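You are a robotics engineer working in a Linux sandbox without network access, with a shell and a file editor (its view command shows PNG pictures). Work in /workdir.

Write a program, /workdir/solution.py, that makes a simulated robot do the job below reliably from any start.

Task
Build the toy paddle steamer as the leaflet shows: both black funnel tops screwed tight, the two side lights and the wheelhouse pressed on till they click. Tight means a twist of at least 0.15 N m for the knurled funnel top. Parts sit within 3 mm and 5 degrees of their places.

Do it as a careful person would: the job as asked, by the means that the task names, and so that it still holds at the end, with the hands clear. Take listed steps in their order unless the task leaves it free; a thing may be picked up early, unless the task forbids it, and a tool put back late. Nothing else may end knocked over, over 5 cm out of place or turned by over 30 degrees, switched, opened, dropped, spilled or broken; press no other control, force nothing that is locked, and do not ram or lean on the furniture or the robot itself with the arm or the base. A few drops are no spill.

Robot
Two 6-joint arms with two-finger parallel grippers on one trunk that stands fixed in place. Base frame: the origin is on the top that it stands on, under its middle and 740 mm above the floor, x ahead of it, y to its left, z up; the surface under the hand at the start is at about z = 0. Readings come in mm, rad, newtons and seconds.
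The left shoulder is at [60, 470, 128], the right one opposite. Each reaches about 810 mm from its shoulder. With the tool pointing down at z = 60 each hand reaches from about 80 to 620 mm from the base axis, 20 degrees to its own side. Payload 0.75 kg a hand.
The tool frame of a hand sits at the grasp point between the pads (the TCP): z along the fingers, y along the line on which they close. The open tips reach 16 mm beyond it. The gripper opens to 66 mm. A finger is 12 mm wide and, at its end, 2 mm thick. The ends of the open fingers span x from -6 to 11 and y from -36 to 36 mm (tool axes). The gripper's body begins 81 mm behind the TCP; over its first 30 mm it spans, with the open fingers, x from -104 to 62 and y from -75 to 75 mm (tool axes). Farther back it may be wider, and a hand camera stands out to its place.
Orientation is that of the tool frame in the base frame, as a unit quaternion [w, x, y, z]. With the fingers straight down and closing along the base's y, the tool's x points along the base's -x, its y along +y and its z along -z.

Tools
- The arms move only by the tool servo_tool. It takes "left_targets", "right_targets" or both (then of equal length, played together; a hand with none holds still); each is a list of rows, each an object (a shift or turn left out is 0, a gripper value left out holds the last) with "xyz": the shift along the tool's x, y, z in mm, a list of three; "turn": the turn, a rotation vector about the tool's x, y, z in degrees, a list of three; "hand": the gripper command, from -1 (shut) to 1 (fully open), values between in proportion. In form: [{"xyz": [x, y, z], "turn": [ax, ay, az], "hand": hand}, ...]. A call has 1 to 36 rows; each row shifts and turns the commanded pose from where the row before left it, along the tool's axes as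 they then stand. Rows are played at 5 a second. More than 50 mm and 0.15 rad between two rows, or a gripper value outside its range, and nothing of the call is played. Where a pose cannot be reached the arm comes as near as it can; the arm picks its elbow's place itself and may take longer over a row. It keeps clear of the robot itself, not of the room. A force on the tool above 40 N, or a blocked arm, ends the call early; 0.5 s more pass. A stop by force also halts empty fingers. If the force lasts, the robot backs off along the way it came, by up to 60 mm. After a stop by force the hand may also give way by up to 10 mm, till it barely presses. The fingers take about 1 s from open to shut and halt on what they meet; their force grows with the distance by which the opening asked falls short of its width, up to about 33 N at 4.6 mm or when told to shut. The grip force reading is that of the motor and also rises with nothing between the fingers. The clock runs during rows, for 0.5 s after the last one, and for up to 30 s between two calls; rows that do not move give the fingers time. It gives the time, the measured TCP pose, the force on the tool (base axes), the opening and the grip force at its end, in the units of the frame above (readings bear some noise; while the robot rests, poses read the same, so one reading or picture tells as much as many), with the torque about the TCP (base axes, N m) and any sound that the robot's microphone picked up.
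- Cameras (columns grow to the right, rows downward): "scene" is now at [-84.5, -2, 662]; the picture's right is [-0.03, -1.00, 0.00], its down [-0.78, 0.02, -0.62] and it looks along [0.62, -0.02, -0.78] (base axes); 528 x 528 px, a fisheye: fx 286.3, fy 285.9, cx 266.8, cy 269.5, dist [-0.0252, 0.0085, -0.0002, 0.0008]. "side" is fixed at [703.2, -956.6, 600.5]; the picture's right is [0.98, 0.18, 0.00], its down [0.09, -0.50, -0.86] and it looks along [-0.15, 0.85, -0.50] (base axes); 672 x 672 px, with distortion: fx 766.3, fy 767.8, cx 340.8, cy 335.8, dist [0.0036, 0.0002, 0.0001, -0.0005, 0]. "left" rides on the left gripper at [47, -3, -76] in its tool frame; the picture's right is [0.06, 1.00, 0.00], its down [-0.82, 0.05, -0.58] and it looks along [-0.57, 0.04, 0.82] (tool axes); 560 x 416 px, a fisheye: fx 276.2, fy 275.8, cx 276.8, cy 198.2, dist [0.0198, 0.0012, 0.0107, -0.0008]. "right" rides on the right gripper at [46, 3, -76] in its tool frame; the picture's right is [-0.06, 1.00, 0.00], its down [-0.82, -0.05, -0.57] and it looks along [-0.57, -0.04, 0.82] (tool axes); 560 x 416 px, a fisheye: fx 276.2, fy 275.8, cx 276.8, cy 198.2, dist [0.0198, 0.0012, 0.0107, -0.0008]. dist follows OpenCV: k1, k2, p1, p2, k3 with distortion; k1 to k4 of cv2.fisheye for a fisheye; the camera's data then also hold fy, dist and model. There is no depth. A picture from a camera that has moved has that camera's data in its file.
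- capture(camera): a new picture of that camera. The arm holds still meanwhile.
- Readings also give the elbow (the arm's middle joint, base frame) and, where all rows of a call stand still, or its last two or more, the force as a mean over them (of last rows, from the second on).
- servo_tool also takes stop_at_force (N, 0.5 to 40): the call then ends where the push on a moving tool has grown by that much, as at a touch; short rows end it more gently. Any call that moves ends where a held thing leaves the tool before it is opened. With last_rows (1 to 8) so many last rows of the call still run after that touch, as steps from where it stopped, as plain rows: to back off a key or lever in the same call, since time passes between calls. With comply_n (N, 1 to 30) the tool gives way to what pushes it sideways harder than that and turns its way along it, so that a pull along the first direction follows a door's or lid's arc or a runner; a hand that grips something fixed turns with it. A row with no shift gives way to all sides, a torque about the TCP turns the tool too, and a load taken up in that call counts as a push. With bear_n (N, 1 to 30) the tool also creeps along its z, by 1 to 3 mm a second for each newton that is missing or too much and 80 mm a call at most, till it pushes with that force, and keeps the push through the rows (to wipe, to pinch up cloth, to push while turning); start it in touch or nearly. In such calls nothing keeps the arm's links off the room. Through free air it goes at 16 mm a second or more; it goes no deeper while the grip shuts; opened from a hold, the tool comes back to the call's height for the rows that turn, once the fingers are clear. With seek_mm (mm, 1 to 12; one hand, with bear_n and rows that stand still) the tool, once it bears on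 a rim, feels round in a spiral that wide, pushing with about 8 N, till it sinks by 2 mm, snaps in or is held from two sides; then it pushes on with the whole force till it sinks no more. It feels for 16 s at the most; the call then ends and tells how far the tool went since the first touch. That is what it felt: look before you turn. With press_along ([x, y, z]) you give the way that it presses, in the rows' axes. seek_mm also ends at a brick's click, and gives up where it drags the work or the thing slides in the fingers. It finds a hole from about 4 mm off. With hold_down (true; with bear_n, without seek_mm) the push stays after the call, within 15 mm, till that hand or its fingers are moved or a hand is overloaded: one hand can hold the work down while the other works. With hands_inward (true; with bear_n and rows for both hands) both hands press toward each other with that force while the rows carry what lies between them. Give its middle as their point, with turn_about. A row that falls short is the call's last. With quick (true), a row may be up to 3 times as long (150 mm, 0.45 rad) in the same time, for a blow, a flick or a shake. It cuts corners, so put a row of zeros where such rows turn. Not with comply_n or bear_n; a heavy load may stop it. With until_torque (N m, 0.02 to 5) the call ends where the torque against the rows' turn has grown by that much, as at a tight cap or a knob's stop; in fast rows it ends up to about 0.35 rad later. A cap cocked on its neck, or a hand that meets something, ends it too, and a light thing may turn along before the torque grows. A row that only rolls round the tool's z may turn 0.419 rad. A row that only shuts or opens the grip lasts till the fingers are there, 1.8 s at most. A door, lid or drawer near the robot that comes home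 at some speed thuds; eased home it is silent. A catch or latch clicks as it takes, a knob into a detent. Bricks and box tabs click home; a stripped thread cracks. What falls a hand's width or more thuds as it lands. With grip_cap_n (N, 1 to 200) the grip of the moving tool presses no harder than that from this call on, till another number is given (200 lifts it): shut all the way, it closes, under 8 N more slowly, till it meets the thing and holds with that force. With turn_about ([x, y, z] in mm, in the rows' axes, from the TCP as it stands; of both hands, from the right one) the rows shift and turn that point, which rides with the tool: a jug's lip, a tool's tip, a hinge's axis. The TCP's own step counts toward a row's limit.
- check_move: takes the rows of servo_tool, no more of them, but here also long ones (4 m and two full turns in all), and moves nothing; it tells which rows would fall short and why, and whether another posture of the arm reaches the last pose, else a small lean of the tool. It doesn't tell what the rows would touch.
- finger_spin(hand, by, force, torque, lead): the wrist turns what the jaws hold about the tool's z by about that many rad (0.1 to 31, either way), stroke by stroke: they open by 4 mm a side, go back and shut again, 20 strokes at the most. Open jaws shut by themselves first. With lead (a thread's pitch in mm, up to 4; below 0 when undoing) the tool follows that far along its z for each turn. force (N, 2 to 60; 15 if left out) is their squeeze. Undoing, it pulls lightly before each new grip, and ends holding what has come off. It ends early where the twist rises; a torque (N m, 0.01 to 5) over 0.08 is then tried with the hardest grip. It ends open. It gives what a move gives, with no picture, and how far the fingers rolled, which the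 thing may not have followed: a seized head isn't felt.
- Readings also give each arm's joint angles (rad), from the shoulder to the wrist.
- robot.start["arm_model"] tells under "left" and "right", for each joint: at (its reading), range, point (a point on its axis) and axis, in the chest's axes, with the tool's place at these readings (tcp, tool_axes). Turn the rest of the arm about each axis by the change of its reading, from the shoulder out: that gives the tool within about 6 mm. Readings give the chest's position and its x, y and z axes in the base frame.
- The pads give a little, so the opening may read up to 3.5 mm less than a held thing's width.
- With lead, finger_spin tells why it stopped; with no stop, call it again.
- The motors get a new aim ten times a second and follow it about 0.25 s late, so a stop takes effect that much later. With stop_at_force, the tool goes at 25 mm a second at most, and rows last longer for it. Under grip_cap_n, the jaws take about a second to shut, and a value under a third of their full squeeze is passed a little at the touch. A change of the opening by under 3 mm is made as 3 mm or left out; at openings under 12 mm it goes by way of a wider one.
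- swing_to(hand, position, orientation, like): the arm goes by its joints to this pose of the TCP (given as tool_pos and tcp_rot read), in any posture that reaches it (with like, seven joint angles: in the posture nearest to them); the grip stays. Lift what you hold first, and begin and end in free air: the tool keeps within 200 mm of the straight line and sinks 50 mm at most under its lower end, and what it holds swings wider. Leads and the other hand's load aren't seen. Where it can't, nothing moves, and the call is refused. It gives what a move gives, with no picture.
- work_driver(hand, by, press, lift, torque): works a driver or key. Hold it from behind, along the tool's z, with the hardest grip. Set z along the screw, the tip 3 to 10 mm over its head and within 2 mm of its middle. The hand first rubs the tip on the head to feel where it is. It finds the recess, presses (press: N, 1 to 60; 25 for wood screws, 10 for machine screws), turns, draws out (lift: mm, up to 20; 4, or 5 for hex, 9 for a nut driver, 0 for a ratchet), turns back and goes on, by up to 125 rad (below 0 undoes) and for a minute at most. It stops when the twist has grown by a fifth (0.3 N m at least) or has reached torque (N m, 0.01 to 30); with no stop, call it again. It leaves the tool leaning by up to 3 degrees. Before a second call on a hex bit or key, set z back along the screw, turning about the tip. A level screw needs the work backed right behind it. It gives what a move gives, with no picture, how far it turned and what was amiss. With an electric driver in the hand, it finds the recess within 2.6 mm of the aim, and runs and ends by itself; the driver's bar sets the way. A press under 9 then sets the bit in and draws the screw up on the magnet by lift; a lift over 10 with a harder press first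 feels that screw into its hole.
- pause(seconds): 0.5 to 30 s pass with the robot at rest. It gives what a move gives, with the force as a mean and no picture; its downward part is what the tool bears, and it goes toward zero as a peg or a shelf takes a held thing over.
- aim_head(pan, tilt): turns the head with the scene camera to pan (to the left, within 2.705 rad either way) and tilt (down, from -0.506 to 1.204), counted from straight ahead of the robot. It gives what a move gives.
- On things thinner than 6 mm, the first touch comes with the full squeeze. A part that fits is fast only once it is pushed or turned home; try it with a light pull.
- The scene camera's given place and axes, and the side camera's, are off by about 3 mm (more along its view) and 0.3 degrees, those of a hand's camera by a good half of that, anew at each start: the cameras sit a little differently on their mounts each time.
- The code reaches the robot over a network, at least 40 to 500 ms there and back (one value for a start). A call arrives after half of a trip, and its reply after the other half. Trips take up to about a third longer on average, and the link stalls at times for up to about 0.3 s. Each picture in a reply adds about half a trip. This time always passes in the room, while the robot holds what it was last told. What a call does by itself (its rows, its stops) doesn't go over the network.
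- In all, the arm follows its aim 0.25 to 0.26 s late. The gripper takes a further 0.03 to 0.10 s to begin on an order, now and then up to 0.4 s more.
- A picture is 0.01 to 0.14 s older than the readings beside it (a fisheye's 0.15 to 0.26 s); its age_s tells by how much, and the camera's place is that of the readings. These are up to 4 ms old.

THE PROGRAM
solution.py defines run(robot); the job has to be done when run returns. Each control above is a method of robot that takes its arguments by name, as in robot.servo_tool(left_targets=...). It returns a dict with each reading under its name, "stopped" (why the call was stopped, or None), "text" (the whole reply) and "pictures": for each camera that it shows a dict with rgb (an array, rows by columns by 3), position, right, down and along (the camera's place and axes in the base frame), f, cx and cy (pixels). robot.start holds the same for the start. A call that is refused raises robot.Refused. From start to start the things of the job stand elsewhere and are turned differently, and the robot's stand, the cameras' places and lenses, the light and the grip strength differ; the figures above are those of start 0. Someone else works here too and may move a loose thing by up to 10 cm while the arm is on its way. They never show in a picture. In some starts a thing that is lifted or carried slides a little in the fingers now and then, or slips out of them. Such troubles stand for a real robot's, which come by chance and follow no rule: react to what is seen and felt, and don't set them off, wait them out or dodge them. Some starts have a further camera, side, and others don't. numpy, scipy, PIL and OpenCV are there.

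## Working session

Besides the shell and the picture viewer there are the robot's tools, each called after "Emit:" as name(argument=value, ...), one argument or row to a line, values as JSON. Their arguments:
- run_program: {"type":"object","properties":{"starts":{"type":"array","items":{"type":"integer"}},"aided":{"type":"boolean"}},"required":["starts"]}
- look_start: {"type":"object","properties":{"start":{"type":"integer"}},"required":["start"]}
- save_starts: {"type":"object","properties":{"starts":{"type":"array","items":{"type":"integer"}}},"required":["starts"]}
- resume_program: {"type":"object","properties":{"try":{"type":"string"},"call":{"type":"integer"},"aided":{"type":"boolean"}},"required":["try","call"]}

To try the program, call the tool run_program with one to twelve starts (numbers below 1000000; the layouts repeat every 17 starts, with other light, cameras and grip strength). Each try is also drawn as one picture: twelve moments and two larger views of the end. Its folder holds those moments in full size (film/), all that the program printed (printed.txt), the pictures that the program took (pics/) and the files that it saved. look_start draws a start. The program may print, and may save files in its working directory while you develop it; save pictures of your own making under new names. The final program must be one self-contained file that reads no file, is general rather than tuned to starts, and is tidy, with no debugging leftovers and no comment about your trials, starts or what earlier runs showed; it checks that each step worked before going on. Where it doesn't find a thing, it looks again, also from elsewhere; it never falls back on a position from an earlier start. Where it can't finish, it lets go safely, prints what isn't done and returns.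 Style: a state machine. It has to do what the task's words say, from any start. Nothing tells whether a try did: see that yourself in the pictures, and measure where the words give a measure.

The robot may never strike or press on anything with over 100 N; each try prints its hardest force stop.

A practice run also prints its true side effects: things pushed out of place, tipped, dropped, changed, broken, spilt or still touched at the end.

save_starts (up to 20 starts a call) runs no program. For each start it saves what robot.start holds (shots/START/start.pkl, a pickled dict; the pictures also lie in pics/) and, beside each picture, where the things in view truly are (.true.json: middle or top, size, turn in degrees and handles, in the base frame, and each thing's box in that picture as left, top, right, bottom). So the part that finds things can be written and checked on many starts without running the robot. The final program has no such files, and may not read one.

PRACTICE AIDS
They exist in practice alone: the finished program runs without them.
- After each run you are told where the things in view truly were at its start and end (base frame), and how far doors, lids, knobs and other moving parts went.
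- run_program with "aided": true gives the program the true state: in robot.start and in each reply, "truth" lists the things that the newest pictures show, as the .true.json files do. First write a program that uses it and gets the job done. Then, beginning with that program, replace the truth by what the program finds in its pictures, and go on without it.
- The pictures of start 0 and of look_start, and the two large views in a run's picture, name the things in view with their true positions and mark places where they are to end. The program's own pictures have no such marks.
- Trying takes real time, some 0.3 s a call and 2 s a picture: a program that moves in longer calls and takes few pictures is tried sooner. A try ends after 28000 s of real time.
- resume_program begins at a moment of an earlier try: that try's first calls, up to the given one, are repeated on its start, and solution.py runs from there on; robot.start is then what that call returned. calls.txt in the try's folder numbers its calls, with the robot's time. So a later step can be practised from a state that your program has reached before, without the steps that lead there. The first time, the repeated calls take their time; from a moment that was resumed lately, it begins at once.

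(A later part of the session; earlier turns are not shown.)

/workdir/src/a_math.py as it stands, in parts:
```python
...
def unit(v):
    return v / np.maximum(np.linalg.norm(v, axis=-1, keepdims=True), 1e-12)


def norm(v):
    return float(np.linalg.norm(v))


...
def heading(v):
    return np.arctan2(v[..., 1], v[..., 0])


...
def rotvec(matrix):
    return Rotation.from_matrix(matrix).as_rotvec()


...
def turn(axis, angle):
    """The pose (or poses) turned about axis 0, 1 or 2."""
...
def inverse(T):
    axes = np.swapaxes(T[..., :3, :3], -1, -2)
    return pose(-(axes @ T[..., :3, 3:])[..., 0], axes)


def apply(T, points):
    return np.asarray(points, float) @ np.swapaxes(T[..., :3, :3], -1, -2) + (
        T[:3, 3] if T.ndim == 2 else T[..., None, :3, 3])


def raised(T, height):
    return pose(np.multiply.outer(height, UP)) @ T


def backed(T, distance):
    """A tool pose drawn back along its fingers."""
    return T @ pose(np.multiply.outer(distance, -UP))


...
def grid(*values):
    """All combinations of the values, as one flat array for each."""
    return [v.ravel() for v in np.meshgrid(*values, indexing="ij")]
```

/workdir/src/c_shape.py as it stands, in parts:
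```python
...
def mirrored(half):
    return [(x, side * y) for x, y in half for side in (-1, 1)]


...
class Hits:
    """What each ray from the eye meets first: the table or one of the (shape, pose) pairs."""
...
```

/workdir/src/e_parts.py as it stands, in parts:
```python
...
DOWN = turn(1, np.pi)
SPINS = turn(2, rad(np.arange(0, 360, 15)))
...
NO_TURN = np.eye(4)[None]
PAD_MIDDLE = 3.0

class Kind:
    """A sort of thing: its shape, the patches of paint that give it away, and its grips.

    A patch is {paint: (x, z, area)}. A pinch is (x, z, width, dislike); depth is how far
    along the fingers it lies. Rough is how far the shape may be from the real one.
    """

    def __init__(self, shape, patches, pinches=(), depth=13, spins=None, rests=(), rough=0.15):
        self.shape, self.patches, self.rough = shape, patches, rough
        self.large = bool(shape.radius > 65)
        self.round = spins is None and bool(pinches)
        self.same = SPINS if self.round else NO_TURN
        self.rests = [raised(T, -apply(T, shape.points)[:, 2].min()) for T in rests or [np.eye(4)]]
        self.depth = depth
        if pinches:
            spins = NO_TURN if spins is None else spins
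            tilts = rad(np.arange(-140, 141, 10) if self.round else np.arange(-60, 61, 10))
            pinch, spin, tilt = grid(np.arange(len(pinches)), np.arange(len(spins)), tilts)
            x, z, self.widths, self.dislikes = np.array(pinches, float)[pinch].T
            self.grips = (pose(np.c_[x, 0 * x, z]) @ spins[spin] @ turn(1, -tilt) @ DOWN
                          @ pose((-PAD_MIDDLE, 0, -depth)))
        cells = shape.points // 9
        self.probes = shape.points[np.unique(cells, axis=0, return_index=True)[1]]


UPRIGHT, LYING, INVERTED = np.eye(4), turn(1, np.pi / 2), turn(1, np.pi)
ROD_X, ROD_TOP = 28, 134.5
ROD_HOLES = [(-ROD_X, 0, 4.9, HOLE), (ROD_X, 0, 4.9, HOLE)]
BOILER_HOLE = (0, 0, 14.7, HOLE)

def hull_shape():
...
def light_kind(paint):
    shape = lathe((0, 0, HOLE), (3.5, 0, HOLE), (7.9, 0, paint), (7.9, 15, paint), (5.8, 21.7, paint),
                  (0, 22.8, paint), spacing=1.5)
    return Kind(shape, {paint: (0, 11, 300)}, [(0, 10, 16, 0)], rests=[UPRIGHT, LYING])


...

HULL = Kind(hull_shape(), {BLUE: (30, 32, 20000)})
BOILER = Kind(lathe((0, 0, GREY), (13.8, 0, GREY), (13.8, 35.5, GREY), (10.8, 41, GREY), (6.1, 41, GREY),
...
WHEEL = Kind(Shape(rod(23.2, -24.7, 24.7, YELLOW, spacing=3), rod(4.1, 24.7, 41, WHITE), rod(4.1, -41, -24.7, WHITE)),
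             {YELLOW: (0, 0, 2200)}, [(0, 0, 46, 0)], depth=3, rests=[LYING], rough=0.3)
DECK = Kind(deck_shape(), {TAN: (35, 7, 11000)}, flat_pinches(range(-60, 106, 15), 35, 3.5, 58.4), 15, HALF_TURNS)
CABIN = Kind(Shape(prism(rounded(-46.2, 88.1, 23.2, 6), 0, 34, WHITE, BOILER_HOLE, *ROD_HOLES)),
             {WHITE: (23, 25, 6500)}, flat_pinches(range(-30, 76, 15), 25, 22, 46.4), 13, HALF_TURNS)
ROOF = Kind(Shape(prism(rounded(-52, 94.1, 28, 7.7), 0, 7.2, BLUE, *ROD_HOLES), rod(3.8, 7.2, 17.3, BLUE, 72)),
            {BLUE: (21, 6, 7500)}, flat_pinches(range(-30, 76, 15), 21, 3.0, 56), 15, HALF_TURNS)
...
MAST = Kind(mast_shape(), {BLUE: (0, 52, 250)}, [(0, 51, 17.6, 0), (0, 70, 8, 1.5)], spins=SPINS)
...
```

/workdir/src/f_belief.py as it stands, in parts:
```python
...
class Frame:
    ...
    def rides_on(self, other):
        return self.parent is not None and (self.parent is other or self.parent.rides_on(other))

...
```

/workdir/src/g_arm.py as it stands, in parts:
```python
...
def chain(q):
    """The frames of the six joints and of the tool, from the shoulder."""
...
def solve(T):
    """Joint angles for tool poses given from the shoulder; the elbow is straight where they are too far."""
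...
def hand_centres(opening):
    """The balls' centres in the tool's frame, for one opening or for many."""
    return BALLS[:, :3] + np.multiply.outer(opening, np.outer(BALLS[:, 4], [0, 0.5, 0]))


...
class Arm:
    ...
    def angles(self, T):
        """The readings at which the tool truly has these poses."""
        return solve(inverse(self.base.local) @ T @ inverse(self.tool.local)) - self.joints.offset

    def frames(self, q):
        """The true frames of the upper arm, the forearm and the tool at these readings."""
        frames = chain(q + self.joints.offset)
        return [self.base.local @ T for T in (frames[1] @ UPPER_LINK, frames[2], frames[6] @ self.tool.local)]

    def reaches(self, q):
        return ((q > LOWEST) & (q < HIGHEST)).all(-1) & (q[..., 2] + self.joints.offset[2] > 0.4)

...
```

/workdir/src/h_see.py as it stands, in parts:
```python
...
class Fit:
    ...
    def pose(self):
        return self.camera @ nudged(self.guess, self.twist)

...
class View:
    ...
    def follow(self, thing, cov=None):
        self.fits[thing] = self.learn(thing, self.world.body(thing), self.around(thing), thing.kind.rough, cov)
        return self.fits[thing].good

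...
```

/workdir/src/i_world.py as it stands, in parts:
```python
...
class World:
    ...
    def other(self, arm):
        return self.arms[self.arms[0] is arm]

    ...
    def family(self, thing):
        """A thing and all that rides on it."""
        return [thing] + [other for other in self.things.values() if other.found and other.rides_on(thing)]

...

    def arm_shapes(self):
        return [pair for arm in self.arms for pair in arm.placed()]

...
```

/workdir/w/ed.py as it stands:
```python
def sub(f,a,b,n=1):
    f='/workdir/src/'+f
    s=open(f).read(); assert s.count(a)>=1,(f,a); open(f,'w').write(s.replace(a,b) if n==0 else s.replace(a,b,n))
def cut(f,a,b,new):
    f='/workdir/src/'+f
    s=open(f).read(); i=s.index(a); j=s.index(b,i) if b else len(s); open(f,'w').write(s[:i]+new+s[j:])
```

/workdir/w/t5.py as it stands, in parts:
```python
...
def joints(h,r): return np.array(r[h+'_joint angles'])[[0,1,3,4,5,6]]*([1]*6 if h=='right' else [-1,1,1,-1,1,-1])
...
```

```bash
cd /workdir/w; python - <<'EOF'
from ed import *
f='e_parts.py'
cut(f,'class Kind:','UPRIGHT, LYING','''class Kind:
    """A sort of thing: its shape, the patches of paint that give it away, and its grips.

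    A patch is {paint: (x, z, area)}. A pinch is (x, z, width, dislike); depth is how far
    along the fingers it lies. A thing without spins is round, and with a length it can also
    be held end to end. Rough is how far the shape may be from the real one.
    """

    def __init__(self, shape, patches, pinches=(), depth=13, spins=None, rests=(), rough=0.15, length=0):
        self.shape, self.patches, self.rough = shape, patches, rough
        self.large = bool(shape.radius > 65)
        self.round = spins is None and bool(pinches)
        self.same = SPINS if self.round else NO_TURN
        self.rests = [raised(T, -apply(T, shape.points)[:, 2].min()) for T in rests or [np.eye(4)]]
        self.probes = shape.points[np.unique(shape.points // 9, axis=0, return_index=True)[1]]
        if pinches:
            spins = NO_TURN if spins is None else spins
            tilts = rad(np.arange(-140, 141, 10) if self.round else np.arange(-60, 61, 10))
            pinch, spin, tilt = grid(np.arange(len(pinches)), np.arange(len(spins)), tilts)
            x, z, self.widths, self.dislikes = np.array(pinches, float)[pinch].T
            self.grips = pose(np.c_[x, 0 * x, z]) @ spins[spin] @ turn(1, -tilt) @ DOWN
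            if length:
                ends = pose((0, 0, length / 2)) @ turn(0, np.array([1, -1]) * np.pi / 2) @ DOWN
                self.grips = np.concatenate([self.grips, ends])
                self.widths, self.dislikes = np.r_[self.widths, length, length], np.r_[self.dislikes, 1, 1]
            self.grips = self.grips @ pose((-PAD_MIDDLE, 0, -depth))


''')
sub(f,"[(0, 10, 16, 0)], rests=[UPRIGHT, LYING])","[(0, 10, 16, 0)], rests=[UPRIGHT, LYING], length=22.8)")
sub(f,"HULL = Kind(hull_shape(), {BLUE: (30, 32, 20000)})","HULL = Kind(hull_shape(), {BLUE: (30, 32, 20000)},\n            [(x, z, 9.1, z / 80) for x in (-ROD_X, ROD_X) for z in (52, 97)], 8, SPINS)")
sub(f,"depth=3, rests=[LYING], rough=0.3)\n","depth=3, rests=[LYING], rough=0.3)\nWHEEL.same = np.concatenate([SPINS, INVERTED @ SPINS])\n")
open('/workdir/src/e_parts.py','a').write('''

class Step:
    """One step of the leaflet: a part's seat on another, and how far it slides down to get there.

    Drop is how much of that way it may go on its own where the fingers cannot follow.
    """

    def __init__(self, part, base, place, slide, fastening=None, drop=0, axes=UPRIGHT):
        self.part, self.base, self.seat = part, base, pose(place) @ axes
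        self.slide, self.fastening, self.drop = slide, fastening, drop


PRESSED, SCREWED = "pressed", "screwed"
HULL_STEPS = [
    Step("boiler", "hull", (0, 0, 13), 20, drop=14),
    Step("paddle wheel", "hull", (-128.7, 0, 26.1), 10.5, axes=turn(0, np.pi / 2)),
    Step("green light", "hull", (57, -40, 33), 9, PRESSED),
    Step("red light", "hull", (57, 40, 33), 9, PRESSED),
    Step("deck", "hull", (0, 0, 33), ROD_TOP - 33, drop=8),
    Step("cabin", "hull", (0, 0, 41), ROD_TOP - 41),
    Step("roof", "hull", (0, 0, 75), ROD_TOP - 75, drop=4),
]
TOPSIDE_STEPS = [
    Step("aft funnel", "hull", (-ROD_X, 0, 82), ROD_TOP - 82),
    Step("fore funnel", "hull", (ROD_X, 0, 82), ROD_TOP - 82),
    Step("aft top", "hull", (-ROD_X, 0, 122), ROD_TOP - 122, SCREWED),
    Step("fore top", "hull", (ROD_X, 0, 122), ROD_TOP - 122, SCREWED),
    Step("wheelhouse", "roof", (72, 0, 7.2), 10.1, PRESSED),
    Step("sailor", "deck", (-69, 0, 8), 7.7),
    Step("captain", "deck", (108, 0, 8), 7.7),
    Step("life ring", "deck", (139.3, 0, 8), 19.4, drop=12),
    Step("mast", "deck", (139.3, 0, 8), 19.4),
]
STEPS = HULL_STEPS + TOPSIDE_STEPS
''')
f='i_world.py'
sub(f,'''    def arm_shapes(self):''','''    def seat(self, step):
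        """Where a step's part belongs, even if the part that carries it is not on the boat yet."""
        base = self.things[step.base]
        if base is self.hull or base.rides_on(self.hull):
            return base.pose() @ step.seat
        return self.seat(next(earlier for earlier in STEPS if earlier.part == step.base)) @ step.seat

    def arm_shapes(self):''')
EOF
cat > ../src/j_plan.py <<'EOF'


# ---------------------------------------------------------------------------
# Planning: postures, paths, grips and places to set things down
# ---------------------------------------------------------------------------

BODY_RADII = np.r_[BALLS[:, 3] + np.interp(-BALLS[:, 2], (-5, 80), (0, 4)), np.full(2 * len(LINK_BALLS), 44.0)]
PARKED = solve(pose((300, 0, 110)) @ DOWN)
LIFT, DRAW_IN = np.array([0, -1, 0, 0, 1, 0]), np.array([0, -1, 1, 0, 0, 0])
HOVER, SPARE_TO_TAKE, SPARE_TO_LEAVE = 45.0, 14.0, 9.0
WORST_COST, RESTAGING_COST = 9.0, 3.5


def opened(width, spare):
    return np.minimum(width + spare, FULL_OPENING)


def awkwardness(arm, q):
    """How little the arm likes these postures; infinite where it cannot take them."""
    lean = np.arccos(np.clip(-chain(q + arm.joints.offset)[6][..., 2, 2], -1, 1))
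    cost = ((np.maximum(0.8 - q[..., 2], 0) / 0.25) ** 2 + (q[..., 3] / 1.3) ** 2 + (q[..., 5] / 3) ** 2
            + (np.maximum(0.7 - q[..., 4], 0) / 0.3) ** 2 + (np.maximum(q[..., 4] - 1.9, 0) / 0.15) ** 2
            + (np.maximum(np.abs(q[..., 5]) - 2.6, 0) / 0.2) ** 2 + (lean / 0.75) ** 2)
    return np.where(arm.reaches(q), cost, np.inf)


def crowding(gap):
    """The cost of the gaps that the balls of a hand leave; infinite where they touch."""
    return np.where(gap.min(-1) > 0.8, np.minimum(0.25 * np.exp(-np.maximum(gap, 0) / 2.5).sum(-1), 4), np.inf)


def densely(corners, arm, spacing=7.0):
    """Postures along straight lines between the corners, about so many mm apart."""
    legs = [np.linspace(a, b, 2 + int(norm((b - a) * (600, 600, 400, 250, 250, 120)) / spacing))[1:]
            for a, b in zip(corners, corners[1:])]
    return np.vstack([corners[0]] + legs)


class Carry:
    """How to take a thing, and where to set it down on the way if it cannot go straight to its seat."""

    def __init__(self, arm, thing, costs, onward, stop=None):
        total = costs + onward
        same, number = np.unravel_index(total.argmin(), total.shape)
        self.arm, self.thing, self.stop, self.cost = arm, thing, stop, total.min()
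        self.grip, self.width = thing.kind.same[same] @ thing.kind.grips[number], thing.kind.widths[number]


class Planner:
    def __init__(self, world):
        self.world = world

    def balls(self, arm, q, opening):
        upper, fore, tool = arm.frames(q)
        return np.concatenate([apply(tool, hand_centres(opening)), apply(upper, LINK_BALLS), apply(fore, LINK_BALLS)], -2)

    def gaps(self, centres, radii, placed, most=12.0):
        return np.minimum(gaps(placed, centres, radii, most), centres[..., 2] - radii)

    def rate(self, arm, stages, opening, placed):
        """The cost of each of many moves that lead the tool through the stages."""
        q = arm.angles(np.array(stages))
        cost = awkwardness(arm, q).max(0)
        opening = np.broadcast_to(opening, cost.shape)
        able = cost < WORST_COST
        centres = self.balls(arm, q[:, able], opening[able])
        cost[able] += crowding(self.gaps(centres, BODY_RADII, placed).min(0))
        return np.where(able, cost, np.inf)

    def rate_visits(self, arm, thing, tools, opening, rise):
        """The cost of backing off from each tool pose, and of rising from it."""
        stages = [tools, backed(tools, 20), backed(tools, HOVER), raised(tools, rise / 2), raised(tools, rise)]
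        return self.rate(arm, stages, opening, self.world.placed(thing))

    def grip_costs(self, arm, thing, T, spare, rise):
        """The costs of a thing's grips when it is at a pose, for each of its poses that look the same."""
        kind = thing.kind
        opening = opened(kind.widths, spare)
        own = gaps([(kind.shape, np.eye(4))], apply(kind.grips, hand_centres(opening)), BODY_RADII[:len(BALLS)])
        tools = (T @ kind.same)[:, None] @ kind.grips
        return self.rate_visits(arm, thing, tools, opening, rise) + np.where(own.min(1) > 1, kind.dislikes / 2, np.inf)

    def rise(self, thing):
        """How far a thing has to be lifted to be clear of whatever it lies in."""
        heights = np.arange(0, 150, 5.0)
        points = apply(raised(thing.pose(), heights), thing.kind.probes)
        near = gaps(self.world.placed(thing), points, 0).min(1) < 9
        return max(25.0, heights[near].max(initial=0) + 5)

    def seat_costs(self, arm, step):
        """The least cost of seating a step's part, for each of its grips."""
        thing, seat = self.world.things[step.part], self.world.seat(step)
        costs = np.min([self.grip_costs(arm, thing, raised(seat, drop), SPARE_TO_LEAVE, step.slide + 12 - drop).min(0)
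                        + drop / 8 for drop in {0, step.drop / 2, step.drop}], 0)
        return np.where((thing.kind.grips[:, 2, 2] < -0.999) | (step.fastening != SCREWED), costs, np.inf)

    def stops(self, thing):
        """Poses in which a thing could be set down for a new grip: near either arm, and between them."""
        x, y = grid(np.arange(250, 620, 20), np.arange(-700, 701, 20))
        reach = np.array([np.hypot(x - arm.shoulder[0, 3], y - arm.shoulder[1, 3]) for arm in self.world.arms])
        way = np.hypot(x - thing.pose()[0, 3], y - thing.pose()[1, 3])
        found = []
        for rest in thing.kind.rests:
            for yaw in [0] if thing.kind.round and rest[2, 2] > 0.5 else rad(np.arange(0, 360, 45)):
                poses = pose(np.c_[x, y, 0 * x]) @ turn(2, yaw) @ rest
                probes = thing.kind.probes[::1 + len(thing.kind.probes) // 25]
                room = gaps(self.world.placed(thing), apply(poses, probes), 0, 60.0).min(1)
                for unhandy in (*np.abs(reach - 400), reach.max(0)):
                    cost = np.where(room > 20, 0.3 * unhandy + 0.05 * way - room, np.inf)
                    found += [poses[cost.argmin()]] * bool(cost.min() < np.inf)
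        return found

    def carry(self, step):
        """The first leg of the cheapest way to bring a step's part to its seat; None if there is none."""
        arms, thing = self.world.arms, self.world.things[step.part]
        here = [self.grip_costs(arm, thing, thing.pose(), SPARE_TO_TAKE, self.rise(thing)) for arm in arms]
        seat = np.array([self.seat_costs(arm, step) for arm in arms])
        options = [Carry(arm, thing, here[n], seat[n]) for n, arm in enumerate(arms)]
        if min(option.cost for option in options) > RESTAGING_COST + 1 and seat.min() < np.inf and thing.kind != MAST:
            stops = self.stops(thing)
            there = np.array([[self.grip_costs(arm, thing, stop, SPARE_TO_TAKE, 25).min(0) + (stop[2, 2] < 0.5) / 2
                               for arm in arms] for stop in stops])
            onward = (there + seat).min((1, 2))
            onward = np.minimum(onward, ((there[:, None] + there).min((2, 3)) + onward).min(1) + RESTAGING_COST)
            options += [Carry(arm, thing, here[n], there[k, n] + onward[k] + RESTAGING_COST, stop)
                        for k, stop in enumerate(stops) for n, arm in enumerate(arms)]
        best = min(options, key=lambda option: option.cost)
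        return best if best.cost < np.inf else None

    def placing(self, arm, goals, rise):
        """Of poses for the held thing and their costs, the one that suits the hand best; None if none does."""
        thing = arm.held
        poses = np.array([T @ same for T, _ in goals for same in thing.kind.same])
        costs = self.rate_visits(arm, thing, poses @ inverse(thing.local), opened(arm.width, SPARE_TO_LEAVE), rise)
        costs += np.repeat([cost for _, cost in goals], len(thing.kind.same))
        return poses[costs.argmin()] if costs.min() < np.inf else None

    def viewpoint(self, point, distance, tried=(), arms=None):
        """An arm and a tool pose for a clear look at a point, unlike the camera places already tried."""
        best = np.inf, None, None
        placed = self.world.placed()
        for arm in arms or self.world.arms:
            swing, lean, far = grid(rad(np.arange(-60, 61, 20)), rad(np.arange(0, 56, 9)), distance * np.array([1, 1.3]))
            azimuth = heading(point - arm.shoulder[:3, 3]) + swing
            tools = backed(pose(point) @ turn(2, azimuth) @ turn(1, -lean) @ DOWN, far)
            q = arm.angles(tools)
            eyes = (tools @ arm.camera.local)[:, :3, 3]
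            cost = awkwardness(arm, q) + far / distance
            cost += np.where(self.gaps(self.balls(arm, q, FULL_OPENING), BODY_RADII, placed, 25.0).min(1) > 20, 0, np.inf)
            for eye in tried:
                cost += 4 * np.exp(-(np.linalg.norm(eyes - eye, axis=1) / 70) ** 2)
            for k in np.flatnonzero(cost < np.inf):
                sight = point - eyes[k]
                cost[k] += 3 * (Hits(placed, eyes[k], unit(sight)[None]).depth[0] < norm(sight) - 40)
            if cost.min() < best[0]:
                best = cost.min(), arm, tools[cost.argmin()]
        return best[1:]

    def path(self, arm, goal, opening):
        """Postures, one for each row, that take an arm and its load to a goal; slow where it is tight."""
        world = self.world
        load = [arm.held] if arm.held else []
        placed = world.placed(*load) + world.other(arm).placed()
        floor = 40 if world.things["mast"].found else 100
        radii = np.r_[BODY_RADII, np.full(sum(len(thing.kind.probes) for thing in load), 2.0)]
        best = -np.inf, None
        for start, end, draw in sorted(zip(*grid(DETOURS, DETOURS, (0, 0.35, 0.7))), key=sum):
            above = [arm.q + start * LIFT, goal + end * LIFT]
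            corners = [above[0], above[0] + draw * DRAW_IN, above[1] + draw * DRAW_IN, above[1]]
            q = densely([arm.q, *np.clip(corners, LOWEST - 0.05, HIGHEST), goal], arm)
            tools = arm.frames(q)[2]
            centres = np.concatenate([self.balls(arm, q, opening)]
                                     + [apply(tools @ thing.local, thing.kind.probes) for thing in load], 1)
            gap = np.minimum(gaps(placed, centres, radii, 60.0), centres[..., 2] - radii - floor).min(1)
            steps = np.linalg.norm(np.diff(centres, axis=0), axis=2).max(1)
            way = np.r_[0, np.cumsum(steps)]
            needed = np.minimum(18, np.minimum(gap[0] + 0.15 * way, gap[-1] + 0.15 * (way[-1] - way)) - 2.5)
            if (gap - needed).min() > best[0]:
                best = (gap - needed).min(), q, tools, steps / (9 + 0.6 * np.maximum(gap[1:], 0))
            if best[0] >= 0:
                break
        margin, q, tools, rows = best
        turns = np.linalg.norm(rotvec(tools[1:, :3, :3] @ np.swapaxes(tools[:-1, :3, :3], 1, 2)), axis=1)
        clock = np.r_[0, np.cumsum(np.maximum(rows, turns / 0.125) + 1e-6)]
        ticks = np.linspace(0, clock[-1], 2 + int(clock[-1]))[1:]
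        return np.array([np.interp(ticks, clock, angles) for angles in q.T]).T if margin > -10 else None


DETOURS = (0, 0.07, 0.15, 0.27, 0.42)
EOF
cat > ../src/k_harbour.py <<'EOF'


# ---------------------------------------------------------------------------
# Where the hull should lie for the arms to work on it, and how to slide it there
# ---------------------------------------------------------------------------

STATION_SPACING = np.array([12, 12, rad(6)])
MOVING_COST = 2.5


def footprint():
    half = [(-153, 0), (-153, 24), (-143, 42), (-88, 50), (80, 50), (117, 43), (140, 33), (165, 16), (175, 0)]
    side = np.vstack([np.outer(1 - s, a) + np.outer(s, b) for a, b in zip(half, half[1:])
                      for s in [np.linspace(0, 1, 2 + int(norm(np.subtract(b, a)) / 14))]])
    return np.c_[np.unique(mirrored(side), axis=0), np.zeros(len(np.unique(mirrored(side), axis=0)))]


FOOTPRINT = footprint()


def station_poses(stations):
    """Poses for rows of x, y and heading."""
    return pose(stations * (1, 1, 0)) @ turn(2, stations[..., 2])


class Harbour:
    """The free table round the hull."""

    def __init__(self, world):
        self.world = world
        T = world.hull.pose()
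        self.now = np.r_[T[:2, 3], heading(T[:3, 0])]
        xs, ys = np.arange(0, 900, 3), np.arange(-750, 751, 3)
        points = np.stack(grid(xs, ys, (3, 16, 30)), -1).reshape(len(xs), len(ys), 3, 3)
        self.free = gaps(world.placed(*world.family(world.hull)), points.astype(float), 0).min(2)

    def room(self, stations):
        cells = np.rint((apply(station_poses(stations), FOOTPRINT)[..., :2] + (0, 750)) / 3).astype(int)
        cells = np.clip(cells, 0, np.subtract(self.free.shape, 1))
        return self.free[cells[..., 0], cells[..., 1]].min(-1)

    def step_costs(self, stations, step):
        """About how hard a step is with the hull at each station, by how far the hand would have to lean."""
        world, thing = self.world, self.world.things[step.part]
        pinch = (thing.kind.grips[thing.kind.dislikes.argmin()] @ pose((PAD_MIDDLE, 0, 13)))[:3, 3]
        entry = apply(inverse(world.hull.pose()) @ raised(world.seat(step), step.slide + 12), pinch)
        points = apply(station_poses(stations), entry[None])[:, 0]
        upright_reach = np.sqrt(588 ** 2 - (entry[2] + 85) ** 2)
        costs = []
        for arm in world.arms:
            out = points - arm.shoulder[:3, 3]
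            beyond = np.maximum(np.hypot(out[:, 0], out[:, 1]) - upright_reach, 0)
            share = np.abs(np.cos(heading(out) - stations[:, 2])) if thing.kind.large else 1
            cost = (beyond / 5) ** 2 if step.fastening == SCREWED else (beyond / (10 + 85 * share)) ** 2
            foreign = thing.found and thing.pose()[1, 3] * arm.side < 0
            costs.append(cost + foreign * (np.inf if thing.kind is MAST else 2 * RESTAGING_COST))
        return np.min(costs, 0)

    def costs(self, stations, steps):
        """The steps of the present stage count in full, the next one most."""
        stage = HULL_STEPS if steps[0] in HULL_STEPS else TOPSIDE_STEPS
        costs = [self.step_costs(stations, step) for step in steps]
        return 0.3 * costs[0] + sum(np.minimum(cost, 14) if step in stage else 0.15 * np.minimum(cost, 6)
                                    for step, cost in zip(steps, costs))

    def course(self, steps):
        """Hull poses that lead to a much better station for the steps; None if there is none."""
        spans = [np.arange(round((low - at) / spacing), round((high - at) / spacing) + 1) for at, spacing, low, high
                 in zip(self.now, STATION_SPACING, (min(230, self.now[0]), min(-360, self.now[1])),
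                        (max(620, self.now[0]), max(360, self.now[1])))]
        cells = np.stack(grid(*spans, np.arange(60)), -1)
        stations = self.now + cells * STATION_SPACING
        room = np.concatenate([self.room(part) for part in np.array_split(stations, 20)])
        start = np.abs(cells).sum(1).argmin()
        passable = room > min(4, room[start] - 1)
        numbers = np.where(passable, np.arange(len(cells)), -1).reshape(len(spans[0]), len(spans[1]), 60)
        numbers = np.pad(numbers, ((1, 1), (1, 1), (0, 0)), constant_values=-1)
        toll = 1 + (np.maximum(16 - room, 0) / 4) ** 2
        edges = []
        for move in np.stack(grid(*[(-1, 0, 1)] * 3), -1)[:13]:
            others = np.roll(numbers, move, (0, 1, 2))
            a, b = (v[(numbers >= 0) & (others >= 0)] for v in (numbers, others))
            edges.append((norm(move * STATION_SPACING * (1, 1, 150)) * (toll[a] + toll[b]) / 2, a, b))
        lengths, a, b = map(np.concatenate, zip(*edges))
        graph = coo_matrix((lengths, (a, b)), shape=(len(cells), len(cells)))
        ways, before = dijkstra(graph, directed=False, indices=start, return_predecessors=True)
        ends = np.flatnonzero(ways < np.inf)
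        costs = self.costs(stations[ends], steps) + ways[ends] / 500 + MOVING_COST * (ends != start)
        route = [ends[costs.argmin()]]
        while route[-1] != start:
            route.append(before[route[-1]])
        if len(route) == 1:
            return None
        course = stations[route[::-1]]
        course[:, 2] = np.unwrap(course[:, 2])
        for _ in range(6):
            smooth = (course[:-2] + 2 * course[1:-1] + course[2:]) / 4
            better = self.room(smooth) >= np.minimum(self.room(course[1:-1]), 12)
            course[1:-1][better] = smooth[better]
        return station_poses(course)

    def towing(self, planner, course):
        """The grip that can follow the course farthest, and the part of the course that it follows."""
        world = self.world
        handles = [thing for thing in world.family(world.hull) if thing.kind in (HULL, ROOF)]
        others = world.placed(*world.family(world.hull))
        best = np.inf, None, None
        for arm, thing in ((arm, thing) for arm in world.arms for thing in handles):
            costs = planner.grip_costs(arm, thing, thing.pose(), SPARE_TO_TAKE, 25)[0]
            able = np.flatnonzero(costs < np.inf)
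            tools = (course @ inverse(world.hull.pose()) @ thing.pose())[:, None] @ thing.kind.grips[able]
            along = planner.rate(arm, [tools], opened(thing.kind.widths[able], SPARE_TO_LEAVE), others)
            leaving = awkwardness(arm, arm.angles(backed(tools, HOVER)))
            left = np.arange(len(course))[::-1, None]
            totals = np.maximum(np.maximum.accumulate(along), leaving) + 0.4 * left + 3 * (left > 0)
            totals[:2] = np.inf
            onward = np.full(len(costs), np.inf)
            onward[able] = totals.min(0)
            carry = Carry(arm, thing, costs[None], onward)
            if carry.cost < best[0]:
                best = carry.cost, carry, course[:1 + totals[:, (costs + onward)[able].argmin()].argmin()]
        return best[1:]
EOF
```

```text
(no output)
```

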